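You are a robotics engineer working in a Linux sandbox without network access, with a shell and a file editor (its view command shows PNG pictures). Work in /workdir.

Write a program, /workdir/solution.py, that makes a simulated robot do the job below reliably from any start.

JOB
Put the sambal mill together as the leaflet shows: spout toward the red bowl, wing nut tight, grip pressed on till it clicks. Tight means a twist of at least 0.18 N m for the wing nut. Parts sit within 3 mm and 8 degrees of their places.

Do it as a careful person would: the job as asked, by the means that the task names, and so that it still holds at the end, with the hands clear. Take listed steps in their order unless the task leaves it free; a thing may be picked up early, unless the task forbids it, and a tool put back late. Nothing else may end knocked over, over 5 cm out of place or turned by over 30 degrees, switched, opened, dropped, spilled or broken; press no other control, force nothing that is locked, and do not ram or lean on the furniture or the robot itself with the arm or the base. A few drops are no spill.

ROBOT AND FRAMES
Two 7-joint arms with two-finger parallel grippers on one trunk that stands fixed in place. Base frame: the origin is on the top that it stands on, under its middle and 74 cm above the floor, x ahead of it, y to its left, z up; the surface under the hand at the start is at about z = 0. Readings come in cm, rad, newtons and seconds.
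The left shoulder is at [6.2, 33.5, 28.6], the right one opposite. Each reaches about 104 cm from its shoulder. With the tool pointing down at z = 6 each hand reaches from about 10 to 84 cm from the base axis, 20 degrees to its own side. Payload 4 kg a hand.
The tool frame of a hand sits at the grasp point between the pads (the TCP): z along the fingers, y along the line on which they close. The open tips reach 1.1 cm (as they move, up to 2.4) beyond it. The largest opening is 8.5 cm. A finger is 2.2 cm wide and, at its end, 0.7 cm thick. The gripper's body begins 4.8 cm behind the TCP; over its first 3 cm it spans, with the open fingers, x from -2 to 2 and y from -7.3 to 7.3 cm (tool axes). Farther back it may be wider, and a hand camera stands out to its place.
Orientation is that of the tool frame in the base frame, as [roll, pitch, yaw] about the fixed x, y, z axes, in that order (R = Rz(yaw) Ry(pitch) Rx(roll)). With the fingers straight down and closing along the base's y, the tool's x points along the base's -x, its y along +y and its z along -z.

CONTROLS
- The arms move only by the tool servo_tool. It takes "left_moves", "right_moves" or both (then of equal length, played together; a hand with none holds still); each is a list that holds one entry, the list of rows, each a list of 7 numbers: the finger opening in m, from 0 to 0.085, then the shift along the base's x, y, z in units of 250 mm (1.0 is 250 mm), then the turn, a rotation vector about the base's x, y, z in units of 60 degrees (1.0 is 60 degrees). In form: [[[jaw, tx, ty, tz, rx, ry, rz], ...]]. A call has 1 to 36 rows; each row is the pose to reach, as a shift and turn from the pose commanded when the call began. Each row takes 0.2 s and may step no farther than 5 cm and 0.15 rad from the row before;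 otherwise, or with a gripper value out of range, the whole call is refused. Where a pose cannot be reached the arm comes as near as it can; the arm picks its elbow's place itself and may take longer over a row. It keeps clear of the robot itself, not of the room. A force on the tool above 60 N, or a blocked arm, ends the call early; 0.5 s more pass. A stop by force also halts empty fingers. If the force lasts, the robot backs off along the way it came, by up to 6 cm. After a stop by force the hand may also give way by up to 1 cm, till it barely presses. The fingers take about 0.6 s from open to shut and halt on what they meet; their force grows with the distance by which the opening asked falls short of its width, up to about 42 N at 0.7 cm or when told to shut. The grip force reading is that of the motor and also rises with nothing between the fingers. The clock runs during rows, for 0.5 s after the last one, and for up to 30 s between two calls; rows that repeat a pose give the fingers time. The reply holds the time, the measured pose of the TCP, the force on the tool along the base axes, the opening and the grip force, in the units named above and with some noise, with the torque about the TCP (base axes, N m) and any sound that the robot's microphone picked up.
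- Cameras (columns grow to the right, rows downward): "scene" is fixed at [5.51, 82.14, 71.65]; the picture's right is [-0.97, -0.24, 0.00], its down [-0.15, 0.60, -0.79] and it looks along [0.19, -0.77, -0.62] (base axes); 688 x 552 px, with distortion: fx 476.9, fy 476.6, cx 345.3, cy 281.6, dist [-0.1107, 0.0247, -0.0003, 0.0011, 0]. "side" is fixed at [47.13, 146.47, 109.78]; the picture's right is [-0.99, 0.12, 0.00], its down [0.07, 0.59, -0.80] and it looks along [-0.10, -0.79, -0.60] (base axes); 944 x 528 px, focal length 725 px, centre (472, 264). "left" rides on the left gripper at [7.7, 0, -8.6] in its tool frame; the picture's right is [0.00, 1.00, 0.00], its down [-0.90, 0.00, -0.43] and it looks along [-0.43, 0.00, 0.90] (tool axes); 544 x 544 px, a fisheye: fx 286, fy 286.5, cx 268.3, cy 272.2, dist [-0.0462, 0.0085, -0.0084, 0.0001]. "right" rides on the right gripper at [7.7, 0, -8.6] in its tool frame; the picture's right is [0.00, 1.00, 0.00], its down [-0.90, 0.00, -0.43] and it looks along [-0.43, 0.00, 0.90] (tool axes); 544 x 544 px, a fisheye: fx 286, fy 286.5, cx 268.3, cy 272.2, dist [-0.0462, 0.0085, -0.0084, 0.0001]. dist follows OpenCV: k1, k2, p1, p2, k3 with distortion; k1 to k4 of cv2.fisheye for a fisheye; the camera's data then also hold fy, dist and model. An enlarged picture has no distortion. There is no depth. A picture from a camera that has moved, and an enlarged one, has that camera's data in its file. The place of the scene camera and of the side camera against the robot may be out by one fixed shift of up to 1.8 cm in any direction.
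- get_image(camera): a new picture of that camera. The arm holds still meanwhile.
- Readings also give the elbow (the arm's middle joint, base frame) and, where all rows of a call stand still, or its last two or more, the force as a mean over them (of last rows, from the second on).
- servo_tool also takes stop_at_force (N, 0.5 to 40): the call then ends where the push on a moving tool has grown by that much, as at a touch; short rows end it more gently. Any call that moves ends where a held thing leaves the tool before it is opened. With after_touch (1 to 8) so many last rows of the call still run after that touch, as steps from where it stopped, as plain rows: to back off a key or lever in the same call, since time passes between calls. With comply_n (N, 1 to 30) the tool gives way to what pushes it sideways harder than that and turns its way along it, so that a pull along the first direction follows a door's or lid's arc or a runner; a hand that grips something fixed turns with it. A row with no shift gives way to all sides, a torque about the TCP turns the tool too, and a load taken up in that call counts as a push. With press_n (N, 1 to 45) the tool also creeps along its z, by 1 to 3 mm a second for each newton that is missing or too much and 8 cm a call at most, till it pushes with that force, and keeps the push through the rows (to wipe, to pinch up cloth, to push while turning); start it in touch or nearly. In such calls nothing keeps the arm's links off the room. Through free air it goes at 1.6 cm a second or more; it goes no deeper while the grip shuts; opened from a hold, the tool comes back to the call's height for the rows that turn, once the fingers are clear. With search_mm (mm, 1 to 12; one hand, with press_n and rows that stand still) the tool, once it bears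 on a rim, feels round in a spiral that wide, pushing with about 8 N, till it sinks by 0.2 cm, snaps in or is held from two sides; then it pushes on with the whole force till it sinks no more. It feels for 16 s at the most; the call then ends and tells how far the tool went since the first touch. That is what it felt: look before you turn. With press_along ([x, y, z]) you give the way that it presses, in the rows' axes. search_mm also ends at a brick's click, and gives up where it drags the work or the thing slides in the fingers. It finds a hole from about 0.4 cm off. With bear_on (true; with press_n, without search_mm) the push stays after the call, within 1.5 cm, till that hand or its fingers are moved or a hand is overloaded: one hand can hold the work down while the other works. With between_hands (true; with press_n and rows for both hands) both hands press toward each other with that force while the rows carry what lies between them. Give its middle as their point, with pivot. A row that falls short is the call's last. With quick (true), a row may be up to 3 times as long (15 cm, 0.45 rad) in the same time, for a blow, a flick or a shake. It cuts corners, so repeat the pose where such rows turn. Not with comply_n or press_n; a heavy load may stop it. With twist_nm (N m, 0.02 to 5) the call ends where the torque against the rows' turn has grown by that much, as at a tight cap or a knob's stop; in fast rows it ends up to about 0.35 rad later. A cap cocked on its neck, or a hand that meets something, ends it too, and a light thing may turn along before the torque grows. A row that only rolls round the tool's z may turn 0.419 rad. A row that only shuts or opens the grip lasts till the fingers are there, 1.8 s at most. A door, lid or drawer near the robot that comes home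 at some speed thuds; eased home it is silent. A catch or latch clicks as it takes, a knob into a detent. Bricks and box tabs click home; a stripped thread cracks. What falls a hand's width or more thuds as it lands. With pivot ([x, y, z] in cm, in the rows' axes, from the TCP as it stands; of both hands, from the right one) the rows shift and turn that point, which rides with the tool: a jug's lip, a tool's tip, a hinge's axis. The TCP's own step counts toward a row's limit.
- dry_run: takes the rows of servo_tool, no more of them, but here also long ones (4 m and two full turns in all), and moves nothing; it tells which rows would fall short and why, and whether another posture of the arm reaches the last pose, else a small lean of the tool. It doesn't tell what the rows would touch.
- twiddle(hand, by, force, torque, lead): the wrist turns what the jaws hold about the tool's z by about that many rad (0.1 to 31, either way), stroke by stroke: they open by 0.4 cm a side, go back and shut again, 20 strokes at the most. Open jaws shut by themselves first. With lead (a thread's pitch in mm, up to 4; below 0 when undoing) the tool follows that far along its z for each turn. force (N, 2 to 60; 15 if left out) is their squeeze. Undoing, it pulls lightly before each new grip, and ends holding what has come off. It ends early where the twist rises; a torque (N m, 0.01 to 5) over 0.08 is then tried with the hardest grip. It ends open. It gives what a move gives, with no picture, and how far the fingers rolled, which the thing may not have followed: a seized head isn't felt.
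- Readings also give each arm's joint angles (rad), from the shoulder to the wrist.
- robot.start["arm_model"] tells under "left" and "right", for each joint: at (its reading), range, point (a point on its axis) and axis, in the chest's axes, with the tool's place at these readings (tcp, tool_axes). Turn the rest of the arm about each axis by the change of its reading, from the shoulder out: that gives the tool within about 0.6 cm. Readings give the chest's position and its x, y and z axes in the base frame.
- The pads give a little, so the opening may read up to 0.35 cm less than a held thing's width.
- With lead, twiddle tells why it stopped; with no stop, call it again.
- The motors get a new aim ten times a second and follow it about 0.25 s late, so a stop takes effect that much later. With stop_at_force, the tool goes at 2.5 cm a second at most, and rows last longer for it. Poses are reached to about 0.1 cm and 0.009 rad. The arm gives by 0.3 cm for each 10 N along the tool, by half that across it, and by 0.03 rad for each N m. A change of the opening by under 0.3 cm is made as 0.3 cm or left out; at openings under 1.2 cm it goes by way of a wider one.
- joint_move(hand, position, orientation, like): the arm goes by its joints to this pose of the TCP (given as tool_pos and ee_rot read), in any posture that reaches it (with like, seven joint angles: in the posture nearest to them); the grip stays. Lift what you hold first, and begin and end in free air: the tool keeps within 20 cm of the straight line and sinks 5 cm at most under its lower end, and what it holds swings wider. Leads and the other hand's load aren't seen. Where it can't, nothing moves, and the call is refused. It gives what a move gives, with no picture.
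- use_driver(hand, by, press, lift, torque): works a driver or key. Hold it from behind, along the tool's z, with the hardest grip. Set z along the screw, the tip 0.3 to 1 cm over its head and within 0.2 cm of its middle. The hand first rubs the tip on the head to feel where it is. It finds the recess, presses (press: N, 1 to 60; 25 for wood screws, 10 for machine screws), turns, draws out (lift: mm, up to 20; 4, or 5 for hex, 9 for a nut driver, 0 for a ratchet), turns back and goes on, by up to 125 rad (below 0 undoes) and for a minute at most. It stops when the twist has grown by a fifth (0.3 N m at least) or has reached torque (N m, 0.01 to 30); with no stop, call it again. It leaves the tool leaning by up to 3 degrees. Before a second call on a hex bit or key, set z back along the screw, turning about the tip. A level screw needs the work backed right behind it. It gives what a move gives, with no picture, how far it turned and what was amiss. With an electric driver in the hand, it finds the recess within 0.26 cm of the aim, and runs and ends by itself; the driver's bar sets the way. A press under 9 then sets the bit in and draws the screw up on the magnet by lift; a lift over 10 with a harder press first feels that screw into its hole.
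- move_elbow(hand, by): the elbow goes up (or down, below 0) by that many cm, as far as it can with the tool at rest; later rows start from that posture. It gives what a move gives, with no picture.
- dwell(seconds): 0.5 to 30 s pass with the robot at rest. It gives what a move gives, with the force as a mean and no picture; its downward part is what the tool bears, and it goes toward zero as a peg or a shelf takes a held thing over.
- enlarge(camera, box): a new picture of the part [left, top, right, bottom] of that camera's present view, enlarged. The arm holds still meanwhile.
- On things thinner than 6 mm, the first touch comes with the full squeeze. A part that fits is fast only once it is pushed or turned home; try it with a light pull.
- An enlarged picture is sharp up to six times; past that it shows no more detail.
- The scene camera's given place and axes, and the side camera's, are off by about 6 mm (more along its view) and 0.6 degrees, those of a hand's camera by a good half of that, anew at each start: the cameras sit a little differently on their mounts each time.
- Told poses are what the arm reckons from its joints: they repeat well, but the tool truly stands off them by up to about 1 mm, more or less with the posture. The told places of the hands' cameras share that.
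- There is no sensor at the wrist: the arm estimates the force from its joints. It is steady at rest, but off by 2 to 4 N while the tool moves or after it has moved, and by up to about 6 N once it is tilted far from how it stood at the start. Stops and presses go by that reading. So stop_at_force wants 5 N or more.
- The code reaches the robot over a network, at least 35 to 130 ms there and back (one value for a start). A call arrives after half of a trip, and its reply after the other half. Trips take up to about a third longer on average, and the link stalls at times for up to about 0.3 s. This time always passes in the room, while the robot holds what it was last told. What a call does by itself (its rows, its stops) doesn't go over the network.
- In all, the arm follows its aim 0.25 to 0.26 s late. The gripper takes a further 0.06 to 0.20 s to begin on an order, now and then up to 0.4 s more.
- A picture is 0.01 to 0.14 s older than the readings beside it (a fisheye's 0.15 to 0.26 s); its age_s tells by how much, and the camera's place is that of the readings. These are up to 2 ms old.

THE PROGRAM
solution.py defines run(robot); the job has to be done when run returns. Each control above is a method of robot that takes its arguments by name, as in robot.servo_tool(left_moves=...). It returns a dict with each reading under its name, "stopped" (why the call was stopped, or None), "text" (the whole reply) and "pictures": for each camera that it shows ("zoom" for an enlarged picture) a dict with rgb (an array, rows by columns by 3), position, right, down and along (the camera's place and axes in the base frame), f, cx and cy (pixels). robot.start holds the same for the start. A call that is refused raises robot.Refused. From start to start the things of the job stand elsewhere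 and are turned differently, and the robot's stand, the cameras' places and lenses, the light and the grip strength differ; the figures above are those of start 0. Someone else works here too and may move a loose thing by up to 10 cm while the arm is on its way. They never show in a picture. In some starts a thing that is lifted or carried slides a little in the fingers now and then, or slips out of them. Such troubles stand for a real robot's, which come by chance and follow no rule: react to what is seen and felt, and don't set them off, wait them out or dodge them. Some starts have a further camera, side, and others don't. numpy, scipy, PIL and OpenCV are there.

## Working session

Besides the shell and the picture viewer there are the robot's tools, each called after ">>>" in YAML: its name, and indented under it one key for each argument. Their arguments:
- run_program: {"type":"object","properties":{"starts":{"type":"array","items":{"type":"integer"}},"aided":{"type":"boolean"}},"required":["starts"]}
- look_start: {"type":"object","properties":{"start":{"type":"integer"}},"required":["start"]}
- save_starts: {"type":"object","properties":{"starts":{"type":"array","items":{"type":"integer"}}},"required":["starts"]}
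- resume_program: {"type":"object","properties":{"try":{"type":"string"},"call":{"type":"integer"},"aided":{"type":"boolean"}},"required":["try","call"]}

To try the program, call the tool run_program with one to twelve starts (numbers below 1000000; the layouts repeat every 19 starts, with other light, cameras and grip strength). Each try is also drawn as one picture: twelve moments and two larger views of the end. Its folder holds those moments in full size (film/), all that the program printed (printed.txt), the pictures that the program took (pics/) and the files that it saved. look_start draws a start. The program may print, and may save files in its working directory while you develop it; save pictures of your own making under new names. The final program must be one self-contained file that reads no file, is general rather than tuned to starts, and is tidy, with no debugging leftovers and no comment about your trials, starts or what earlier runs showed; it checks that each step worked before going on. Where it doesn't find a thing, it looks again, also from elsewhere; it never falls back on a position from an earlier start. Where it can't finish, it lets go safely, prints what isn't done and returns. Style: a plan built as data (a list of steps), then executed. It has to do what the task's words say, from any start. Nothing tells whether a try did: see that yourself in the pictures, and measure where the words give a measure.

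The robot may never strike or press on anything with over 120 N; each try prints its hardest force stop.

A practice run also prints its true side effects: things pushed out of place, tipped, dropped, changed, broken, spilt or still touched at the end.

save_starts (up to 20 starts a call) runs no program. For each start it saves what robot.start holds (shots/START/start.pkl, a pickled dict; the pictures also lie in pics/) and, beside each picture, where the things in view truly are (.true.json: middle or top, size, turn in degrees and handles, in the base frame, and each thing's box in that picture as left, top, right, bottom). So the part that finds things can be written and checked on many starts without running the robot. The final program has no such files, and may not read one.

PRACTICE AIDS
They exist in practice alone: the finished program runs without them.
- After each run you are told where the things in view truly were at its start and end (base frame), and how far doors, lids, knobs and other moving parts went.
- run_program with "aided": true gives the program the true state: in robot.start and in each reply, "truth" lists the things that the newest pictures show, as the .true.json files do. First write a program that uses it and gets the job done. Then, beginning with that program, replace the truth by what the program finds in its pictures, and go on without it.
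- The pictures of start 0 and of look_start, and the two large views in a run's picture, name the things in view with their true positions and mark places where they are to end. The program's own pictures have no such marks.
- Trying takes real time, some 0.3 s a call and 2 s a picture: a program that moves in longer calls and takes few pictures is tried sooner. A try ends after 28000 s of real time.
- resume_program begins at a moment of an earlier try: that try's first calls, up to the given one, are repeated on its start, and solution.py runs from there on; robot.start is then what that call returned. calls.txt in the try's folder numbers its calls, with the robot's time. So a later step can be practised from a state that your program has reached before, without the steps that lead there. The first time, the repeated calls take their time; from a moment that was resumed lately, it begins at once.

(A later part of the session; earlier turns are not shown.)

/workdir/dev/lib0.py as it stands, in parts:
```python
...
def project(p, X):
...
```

View /workdir/pics/a.png

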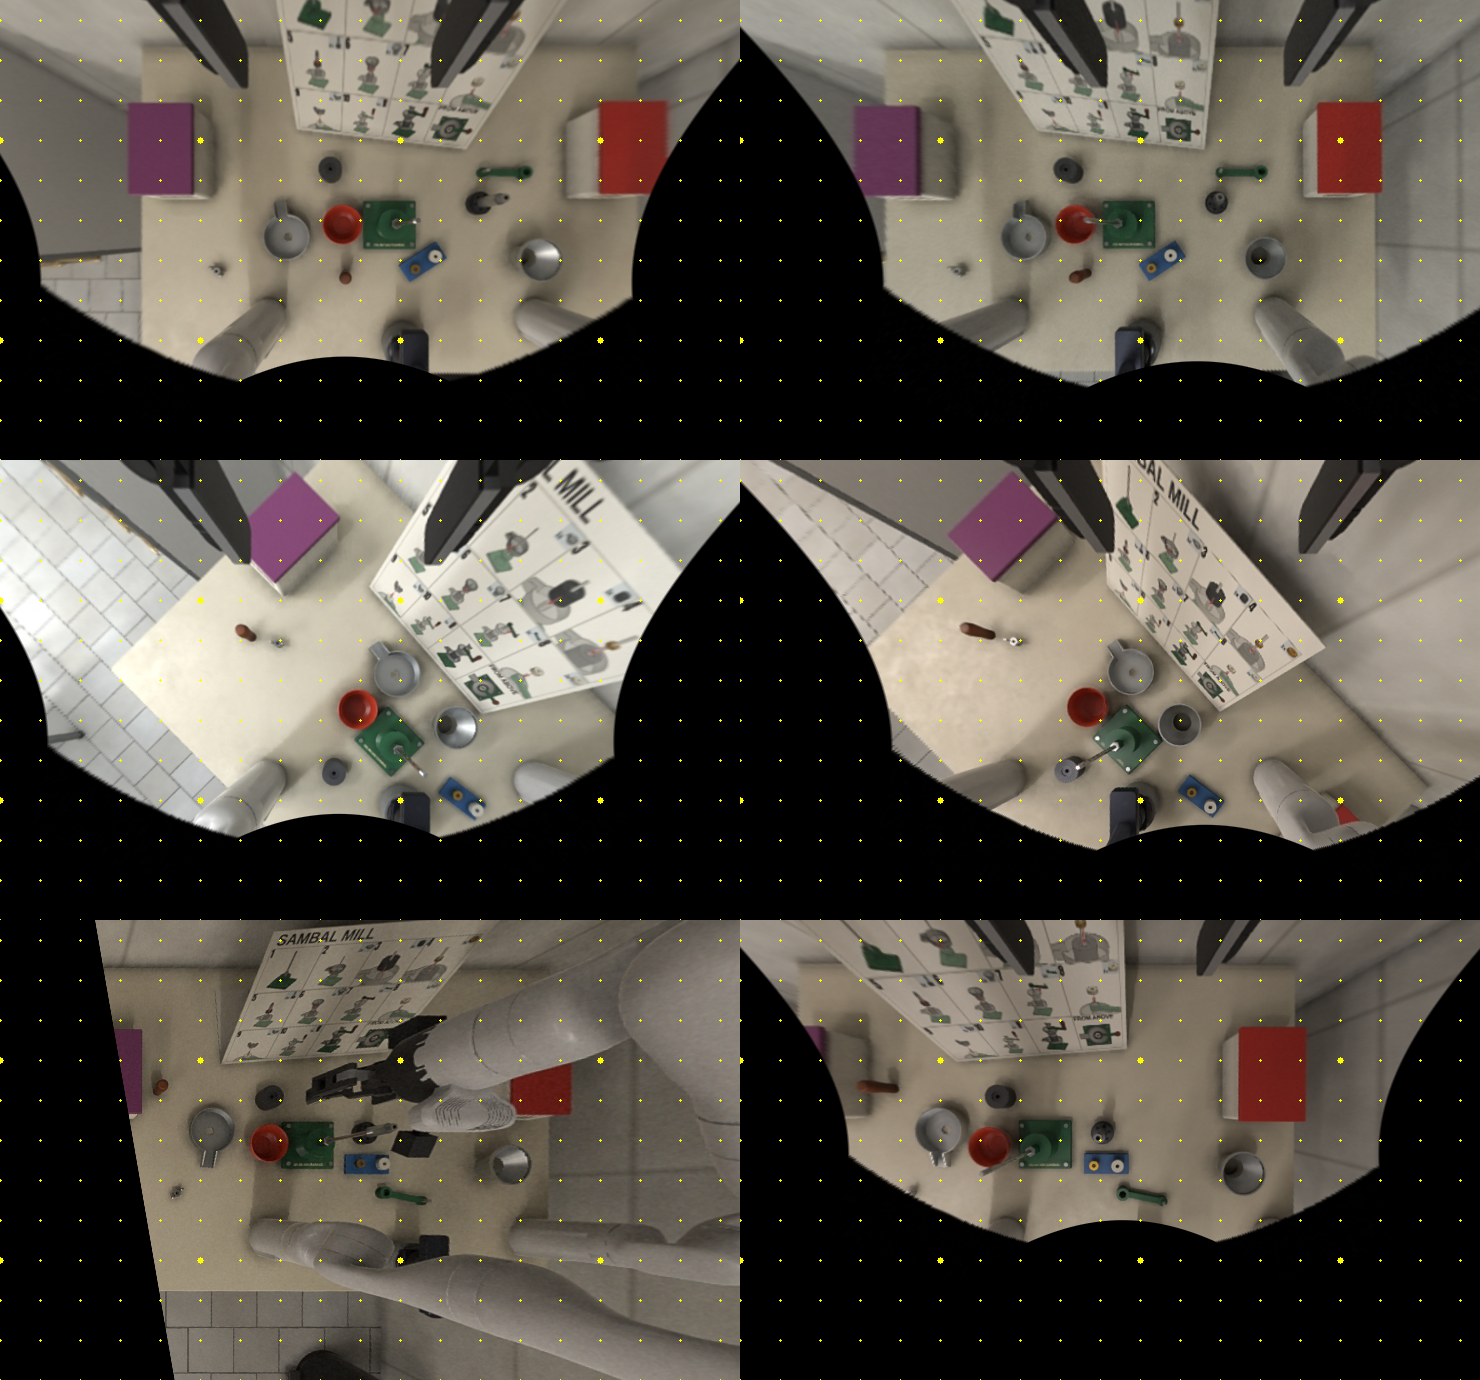

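```bash
cd /workdir; cat > dev/o3.py <<'EOF'
exec(open('/workdir/dev/lib0.py').read())
import json,glob
ims=[]
for i,c in ((8,'scene'),(13,'scene'),(15,'scene'),(3,'side'),(12,'side'),(16,'side')):
    st=pickle.load(open(f'shots/{i}/start.pkl','rb')); p=st['pictures'][c]; print(i,p['position'],p['rgb'].shape)
    im=np.clip((p['rgb']/255.)**0.7*255,0,255).astype(np.uint8).copy()
    T={t['name']:t for f in glob.glob(f'shots/{i}/pics/*.true.json') for t in json.load(open(f))['things']}
    m=np.array([*T['sambal bowl']['centre'][:2],0])-[0,11.5,0]
    def line(a,b,col):
        u=project(p,np.linspace(a,b,30)); ok=((np.linspace(a,b,30)-p['position'])@p['along']>30)&(np.abs(u-300).max(1)<700)
        cv2.polylines(im,[u[ok].astype(np.int32)],False,col,1)
    for y,col in ((-70,(255,0,0)),(-80,(255,255,0)),(-90,(0,255,0))):
        line(m+[46,y,-74],m+[-150,y,-74],col); line(m+[46,y,-74],m+[46,y,100],col)
    im=cv2.resize(im,(660,int(660*im.shape[0]/im.shape[1])),interpolation=cv2.INTER_AREA); o=np.zeros((530,660,3),np.uint8); o[:im.shape[0]]=im[:530]
    ims.append(o)
Image.fromarray(np.vstack([np.hstack(ims[:3]),np.hstack(ims[3:])])).save('pics/a.png')
EOF
python3 dev/o3.py
```

```text
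8 [-121.04  109.93  156.46] (552, 688, 3)
13 [-59.33 127.16 106.48] (552, 688, 3)
15 [-25.91 -42.39 102.56] (552, 688, 3)
3 [-39.63 -62.56  80.8 ] (528, 944, 3)
12 [ -2.89  -3.2  118.01] (528, 944, 3)
16 [-11.57 -12.19 112.76] (528, 944, 3)
```

View /workdir/pics/a.png

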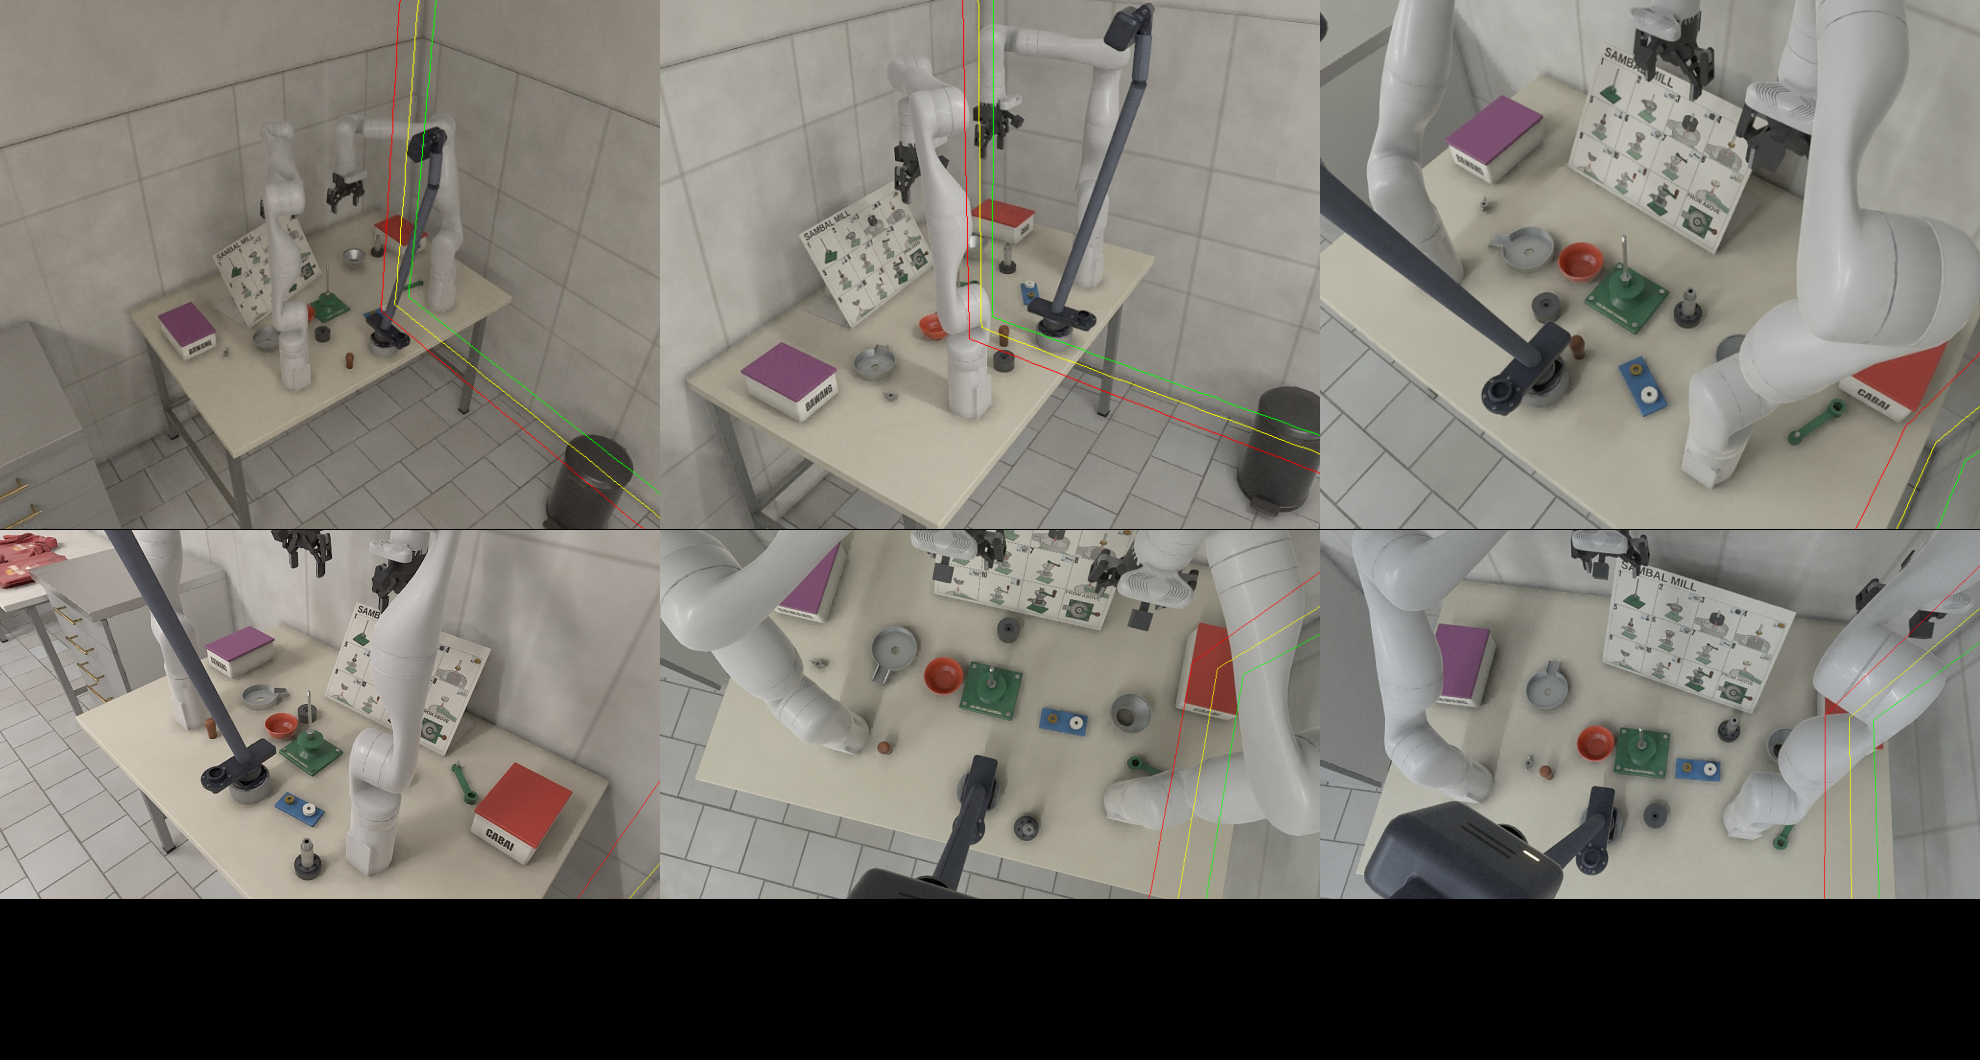

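```bash
cd /workdir; cat > dev/o4.py <<'EOF'
exec(open('/workdir/dev/lib0.py').read())
np.set_printoptions(precision=1,suppress=True)
from scipy.optimize import least_squares
def pic(i,c): return pickle.load(open(f'shots/{i}/start.pkl','rb'))['pictures'][c]
def onp(p,u,s):
    u=np.array(u)*s
    return least_squares(lambda a:project(p,[a[0],0,a[1]])[0]-u,[0,20]).x
s=688/660
for i,pts in ((13,[(398,306),(480,85),(468,25),(375,303),(425,325)]),(8,[(386,325),(436,183),(426,143)])):
    print(i,[onp(pic(i,'scene'),u,s) for u in pts])
print([onp(pic(3,'side'),u,944/660) for u in [(243,227),(268,215),(215,247),(125,10)]])
ims=[]
for i,c in ((0,'scene'),(1,'scene'),(7,'scene'),(13,'scene')):
    p=pic(i,c); u=project(p,[0,0,10])[0]; k=4
    im=cv2.warpAffine(p['rgb'],np.array([[k,0,300-k*u[0]],[0,k,300-k*u[1]]]),(600,600),flags=cv2.INTER_CUBIC)
    im=np.clip((im/255.)**0.6*255,0,255).astype(np.uint8)
    def line(P,col=(255,255,0)): cv2.polylines(im,[((project(p,P)-u)*k+300).astype(np.int32)],False,col,1)
    a=np.linspace(0,2*np.pi,40)
    for z,r in((0,5),(4,5),(8,4)): line(np.c_[r*np.cos(a),r*np.sin(a),0*a+z])
    for z in (9,11.5): line([[5.5,-3,z],[5.5,3,z],[-12,3,z],[-12,-3,z],[5.5,-3,z]],(255,0,0))
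    line([[-1,0,11],[-22,0,70]],(0,255,0))
    for z in (0,15,28): line(np.c_[6+4.6*np.cos(a),33+4.6*np.sin(a),0*a+z])
    ims.append(im)
Image.fromarray(np.vstack([np.hstack(ims[:2]),np.hstack(ims[2:])])).save('pics/a.png')
EOF
python3 dev/o4.py
```

```text
13 [array([ 0.1, 10.8]), array([-15.3,  71.4]), array([-11.4,  83. ]), array([7. , 9.2]), array([-7.9,  7.7])]
8 [array([-2.1,  9.3]), array([-17.7,  71.6]), array([-12.6,  81.2])]
[array([-1.7, 11.5]), array([ 5.6, 10.2]), array([-9.5, 10.9]), array([-14.1,  62. ])]
```

View /workdir/pics/a.png

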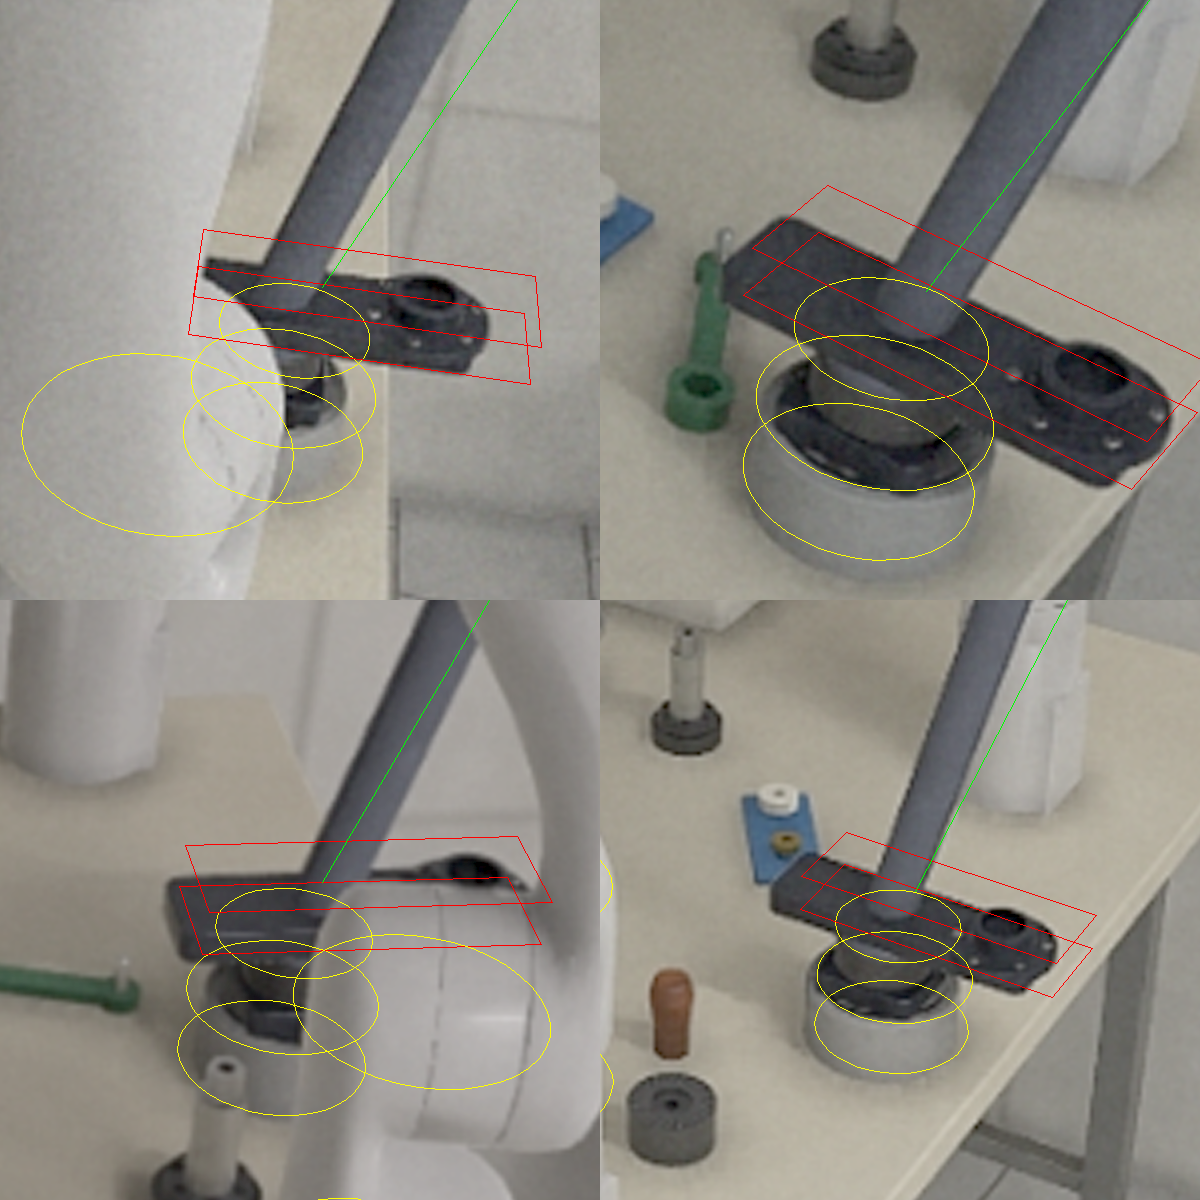

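```bash
mkdir -p /workdir/src; cd /workdir; cat > src/00_head.py <<'EOF'
"""Assemble the sambal mill as its leaflet shows.

The hand cameras find the mill and its parts by fitting edge models. Each part
is then picked up, measured in the fingers, lined up with the spindle (or the
crank pin), lowered until it is seated, and checked. The job is the list PLAN
near the end of this file. Lengths are in cm, angles in rad, poses are 4x4.
"""
import itertools
from dataclasses import dataclass, field

import cv2
import numpy as np
from scipy import ndimage
from scipy.spatial.transform import Rotation

DEG = np.pi / 180
UP = np.array([0.0, 0.0, 1.0])


class Trouble(Exception):
    """A step did not work out; it may be tried again."""


EOF
cat > src/10_geom.py <<'EOF'
# ---------------------------------------------------------------- geometry

def frame(at=(0, 0, 0), yaw=0.0, pitch=0.0, roll=0.0):
    pose = np.eye(4)
    pose[:3, :3] = Rotation.from_euler("xyz", [roll, pitch, yaw]).as_matrix()
    pose[:3, 3] = at
    return pose


def shifted(pose, by):
    pose = pose.copy()
    pose[..., :3, 3] += by
    return pose


def nudged(pose, step):
    """The pose shifted by step[:3] and turned in place by step[3:], in its parent's axes."""
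    pose = shifted(pose, step[:3])
    pose[:3, :3] = Rotation.from_rotvec(step[3:]).as_matrix() @ pose[:3, :3]
    return pose


def difference(start, goal):
    """The step that nudges start onto goal."""
    turn = Rotation.from_matrix(goal[:3, :3] @ start[:3, :3].T).as_rotvec()
    return np.r_[goal[:3, 3] - start[:3, 3], turn]


def apply(pose, points):
    return np.asarray(points, float) @ np.swapaxes(pose[..., :3, :3], -1, -2) + pose[..., None, :3, 3] \
        if np.ndim(points) > 1 else pose[..., :3, :3] @ points + pose[..., :3, 3]


def unit(v):
    return v / np.maximum(np.linalg.norm(v, axis=-1, keepdims=True), 1e-9)


def wrap(angle, period=2 * np.pi):
    return (angle + period / 2) % period - period / 2


def yaw_of(pose):
    return np.arctan2(pose[1, 0], pose[0, 0])


def tilt_of(pose):
    return np.arccos(np.clip(pose[2, 2], -1, 1))


def pointing_down(at, yaw, lean=0.0, roll=0.0):
    """A tool pose with the camera side toward yaw and the wrist leaning to that side by lean."""
    return frame(at, yaw, lean) @ frame(roll=np.pi + roll)


def along(a, b, count):
    return np.linspace(np.asarray(a, float), np.asarray(b, float), count)


def balls(centres, radius):
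    centres = np.asarray(centres, float).reshape(-1, 3)
    return np.c_[centres, np.full(len(centres), radius)]


def grid(xs, ys, zs):
    return list(itertools.product(xs, ys, zs))


# ---------------------------------------------------------------- obstacles
# An obstacle is a function that gives the signed distance of points from it.

def _outside(gaps):
    return np.linalg.norm(np.maximum(gaps, 0), axis=-1) + np.minimum(gaps.max(axis=-1), 0)


def box(pose, low, high):
    middle, half = (np.add(high, low) / 2, np.subtract(high, low) / 2)
    return lambda p: _outside(np.abs((p - pose[:3, 3]) @ pose[:3, :3] - middle) - half)


def drum(pose, radius, bottom, top):
    def distance(p):
        p = (p - pose[:3, 3]) @ pose[:3, :3]
        return _outside(np.stack([np.hypot(p[..., 0], p[..., 1]) - radius,
                                  np.abs(p[..., 2] - (top + bottom) / 2) - (top - bottom) / 2], -1))
    return distance


def rod_distance(p, a, b):
    t = np.clip(np.sum((p - a) * (b - a), -1, keepdims=True)
                / np.maximum(np.sum((b - a) ** 2, -1, keepdims=True), 1e-9), 0, 1)
    return np.linalg.norm(p - a - t * (b - a), axis=-1)


def rod(a, b, radius):
    return lambda p: rod_distance(p, np.asarray(a, float), np.asarray(b, float)) - radius


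def wall(point, normal):
    return lambda p: (p - point) @ normal


def padded(obstacle, margin):
    return lambda p: obstacle(p) - margin


TRUNK = [drum(frame(), 5.3, 0, 4.8), drum(frame(), 3.8, 0, 9),
         box(frame(), (-11, -2.9, 7.8), (6.4, 2.9, 10.5)),
         rod((0, 0, 10), (-16, 0, 71), 2.2), rod((-16, 0, 71), (-11, 0, 85), 8)]


EOF
cat > src/20_arm.py <<'EOF'
# ---------------------------------------------------------------- arm and gripper shape

OPEN = 8.5


def fingertip(opening):
    """How far the fingertips reach beyond the TCP."""
    return np.sqrt(5.75 ** 2 - (opening / 2 - 0.57) ** 2) - 3.3


def finger_balls(opening):
    """Balls (x, y, z, radius) in the tool frame that fill both fingers and their links."""
    half, tip = opening / 2, fingertip(opening)
    shut = 0.8 * (1 - opening / OPEN)
    knuckle = (3.06 + 3.15 * np.cos(shut) + 0.61 * np.sin(shut),
               -8.35 + 3.15 * np.sin(shut) - 0.61 * np.cos(shut))
    side = [balls(grid((-0.75, 0, 0.75), [half + 0.35], tip - np.linspace(0.35, 3.4, 6)), 0.37),
            balls(grid((-0.3, 0.3), [half + 0.85], tip - np.array([0.9, 1.9, 2.9])), 0.5)]
    for x in (-1, 1):
        side += [balls(along((1.25 * x, 1.32, -7.75), (0.9 * x, half + 0.75, tip - 4.4), 6), 0.7),
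                 balls(along((0.7 * x, half + 2.5, tip - 4.9), (0.7 * x, *knuckle), 5), 0.75)]
    side = np.vstack(side)
    return np.vstack([side, side * (1, -1, 1, 1)])


BODY_BALLS = np.vstack([
    balls(grid([0], (-1.2, 1.2), [-6.2]), 1.5), balls(grid([0], (-2.6, 0, 2.6), [-8.3]), 1.7),
    balls([(2.8 * np.cos(a), 2.8 * np.sin(a), -10.3) for a in np.arange(8) * np.pi / 4], 1.1),
    balls(along((0, 0, -12.7), (0, 0, -23), 5), 3.95), balls([(0, 0, -26.5)], 4.6),
    balls(grid([-4.85], (-1.1, 0, 1.1), (-8.4, -10, -11.6)), 0.7),
    balls([(8.3, 0, -9.8)], 2.15), balls([(5.3, 0, -11.4)], 0.9),
    balls(grid([6.3], (-3, 0, 3), [-14.8]), 2.1)])


def hand_balls(opening):
    return np.vstack([finger_balls(opening), BODY_BALLS])


def _about(axis, angle):
    """Rotation matrices about y (1) or z (2)."""
    i, j = ((2, 0), (0, 1))[axis - 1]
    m = np.zeros(angle.shape + (3, 3))
    m[..., axis, axis] = 1
    m[..., i, i] = m[..., j, j] = np.cos(angle)
    m[..., j, i] = np.sin(angle)
    m[..., i, j] = -np.sin(angle)
    return m


def _zyz(m):
    return np.stack([np.arctan2(m[..., 1, 2], m[..., 0, 2]), np.arccos(np.clip(m[..., 2, 2], -1, 1)),
                     np.arctan2(m[..., 2, 1], -m[..., 2, 0])], -1)


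class Arm:
    """The arm as ball joint, hinge and ball joint; sizes come from the robot's own model."""

    def __init__(self, start, side):
        model = start["arm_model"][side]
        chest = frame(start["chest position"])
        chest[:3, :3] = np.array(start["chest axes"]).T
        points, axes = apply(chest, model["point"]), np.array(model["axis"]) @ chest[:3, :3].T
        links = unit(np.array([UP, points[3] - points[1], points[5] - points[3], points[6] - points[5]]))
        self.signs = np.ones(7)
        self.signs[::2] = np.sign(np.sum(links * axes[::2], axis=1))
        self.shoulder = np.r_[points[0, :2], points[1, 2]]
        self.upper, self.fore = np.linalg.norm(points[[3, 5]] - points[[1, 3]], axis=1)
        self.hand = np.linalg.norm(apply(chest, model["tcp"]) - points[5])
        self.limits = np.array(model["range"])
        self.column = drum(frame(self.shoulder), 5.0, -self.shoulder[2], 6)

    def joints(self, tool, swivel=0.0):
        """Joint angles for tool poses, the elbow swivelled away from its highest place."""
        reach = tool[..., :3, 3] - self.hand * tool[..., :3, 2] - self.shoulder
        line = unit(reach)
        span = np.clip(np.linalg.norm(reach, axis=-1, keepdims=True),
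                       self.upper - self.fore + 0.1, self.upper + self.fore - 1e-3)
        out = (self.upper ** 2 + span ** 2 - self.fore ** 2) / (2 * span)
        high = unit(UP - line[..., 2:] * line)
        aside = np.cos(swivel) * high + np.sin(swivel) * np.cross(line, high)
        elbow = out * line + np.sqrt(self.upper ** 2 - out ** 2) * aside
        upper, fore = unit(elbow), unit(span * line - elbow)
        hinge = unit(np.cross(upper, fore))
        first = _zyz(np.stack([np.cross(hinge, upper), hinge, upper], -1))
        first = np.where(np.abs(first[..., 2:]) > np.pi / 2, wrap(first * (1, -1, 1) + (np.pi, 0, np.pi)), first)
        last = _zyz(np.stack([np.cross(hinge, fore), hinge, fore], -2) @ tool[..., :3, :3] * (-1, -1, 1))
        bend = np.arccos(np.clip(np.sum(upper * fore, -1, keepdims=True), -1, 1))
        return np.concatenate([first, bend, last], -1) * self.signs

    def posture(self, joints):
        """Elbow, wrist and tool pose for joint angles."""
        angles = joints * self.signs
        turn, at, places = np.eye(3), self.shoulder, []
        for k, length in enumerate((self.upper, self.fore, self.hand)):
            turn = turn @ _about(2, angles[..., 2 * k]) @ _about(1, angles[..., 2 * k + 1])
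            at = at + length * turn[..., 2]
            places.append(at)
        tool = np.zeros(joints.shape[:-1] + (4, 4))
        tool[..., :3, :3] = turn @ _about(2, angles[..., 6] + np.pi)
        tool[..., :3, 3], tool[..., 3, 3] = at, 1
        return places[0], places[1], tool

    def slack(self, joints):
        """The least distance of a joint from its stops."""
        room = np.minimum(joints - self.limits[:, 0], self.limits[:, 1] - joints)
        room[..., 3] = np.minimum(room[..., 3], joints[..., 3] - 0.35)
        return room.min(axis=-1)

    def obstacles(self, joints):
        elbow, wrist, tool = self.posture(joints)
        return [self.column, rod(self.shoulder, elbow, 7), rod(elbow, wrist, 6.5),
                rod(wrist, tool[:3, 3], 5), rod(apply(tool, (2, 0, -14)), apply(tool, (2, 0, -6)), 9.5)]

    def clearance(self, joints, carried, obstacles):
        """The least gap between the arm, with the balls that ride on its tool, and the obstacles."""
        elbow, wrist, tool = self.posture(joints)
        riding = apply(tool, carried[:, :3])
        share = np.linspace(0, 1, 6)[:, None]
        links = np.concatenate([self.shoulder + (0.4 + 0.6 * share) * (elbow - self.shoulder)[..., None, :],
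                                elbow[..., None, :] + share * (wrist - elbow)[..., None, :]], -2)
        centres = np.concatenate([riding, links], -2)
        radii = np.r_[carried[:, 3], np.full(6, 8.0), np.linspace(8.5, 6.5, 6)]
        gaps = [(obstacle(centres) - radii).min(axis=-1) for obstacle in obstacles]
        own = np.minimum(self.column(riding), rod_distance(riding, self.shoulder, elbow[..., None, :]) - 5.5)
        return np.min(gaps + [(own - carried[:, 3]).min(axis=-1) - 1.0], axis=0)


EOF
cat > dev/t_arm.py <<'EOF'
import pickle
for f in ('00_head','10_geom','20_arm'): exec(open(f'/workdir/src/{f}.py').read())
np.set_printoptions(precision=2,suppress=True,linewidth=150)
for i in (0,1,14):
  st=pickle.load(open(f'/workdir/shots/{i}/start.pkl','rb'))
  for h in('left','right'):
    a=Arm(st,h); q=np.array(st[h+'_joint angles']); e,w,T=a.posture(q)
    r=st[h+'_ee_rot']; T0=frame(st[h+'_tool_pos'],r[2],r[1],r[0])
    print(a.signs,a.upper,a.fore,a.hand,difference(T,T0),e-st[h+'_elbow'],q,a.joints(T0),difference(a.posture(a.joints(T0,.4))[2],T0))
print(pointing_down((0,0,0),0,0.5))
print(len(hand_balls(3)), a.clearance(np.array([q,q]),hand_balls(3),TRUNK))
EOF
python3 dev/t_arm.py
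```

```text
[-1.  1.  1.  1.  1.  1.  1.] 42.08495220642514 31.440062930647702 30.950006462035894 [-0.41  0.07  0.03  0.    0.    0.  ] [ 0.04 -0.6  -0.02] [ 0.29  0.09 -0.33  1.4   0.03  1.65  2.53] [0.58 0.08 0.   1.41 0.   1.65 2.56] [-0. -0. -0.  0.  0. -0.]
[ 1.  1. -1.  1. -1.  1. -1.] 42.08131297577946 31.441304925842 30.950003231018123 [-0.09  0.01  0.04 -0.   -0.   -0.  ] [-0.18  0.57 -0.  ] [ 0.51  0.08 -0.07  1.36  0.01  1.7   2.56] [0.58 0.08 0.   1.36 0.   1.7  2.56] [-0.  0.  0. -0. -0.  0.]
[-1.  1.  1.  1.  1.  1.  1.] 42.07718265718236 31.44052888443348 30.950012924070453 [-0.02 -0.09 -0.01  0.    0.    0.  ] [ 0.24 -0.51  0.02] [-0.35 -0.04 -0.03  1.5  -0.    1.67 -2.82] [-0.31 -0.04  0.    1.5  -0.    1.67 -2.83] [ 0. -0.  0. -0.  0. -0.]
[ 1.  1. -1.  1. -1.  1. -1.] 42.0842817044285 31.441931433367134 30.950021001611756 [-0.07  0.07 -0.03  0.   -0.   -0.  ] [-0.37  0.37 -0.01] [ 0.67  0.51 -0.02  0.87  0.01  1.76  2.46] [ 0.68  0.51 -0.    0.87  0.    1.76  2.47] [-0. -0. -0.  0. -0. -0.]
[-1.  1.  1.  1.  1.  1.  1.] 42.07947718306395 31.448147799194782 30.950006462034867 [-0.43 -0.01  0.03 -0.    0.   -0.  ] [ 0.05 -0.55 -0.  ] [ 0.27  0.06 -0.3   1.51  0.02  1.58  2.57] [ 0.56  0.05  0.    1.51 -0.    1.58  2.59] [ 0. -0. -0.  0.  0. -0.]
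[ 1.  1. -1.  1. -1.  1. -1.] 42.0776389546752 31.437274054854058 30.95000807754337 [-0.32 -0.06  0.02  0.   -0.    0.  ] [-0.01  0.61  0.03] [ 0.31  0.04 -0.24  1.41  0.01  1.7   2.6 ] [ 0.54  0.03 -0.    1.41 -0.    1.7   2.6 ] [ 0.  0.  0. -0. -0. -0.]
[[ 0.88  0.   -0.48  0.  ]
 [ 0.   -1.   -0.    0.  ]
 [-0.48  0.   -0.88  0.  ]
 [ 0.    0.    0.    1.  ]]
125 [16.11 16.11]
```

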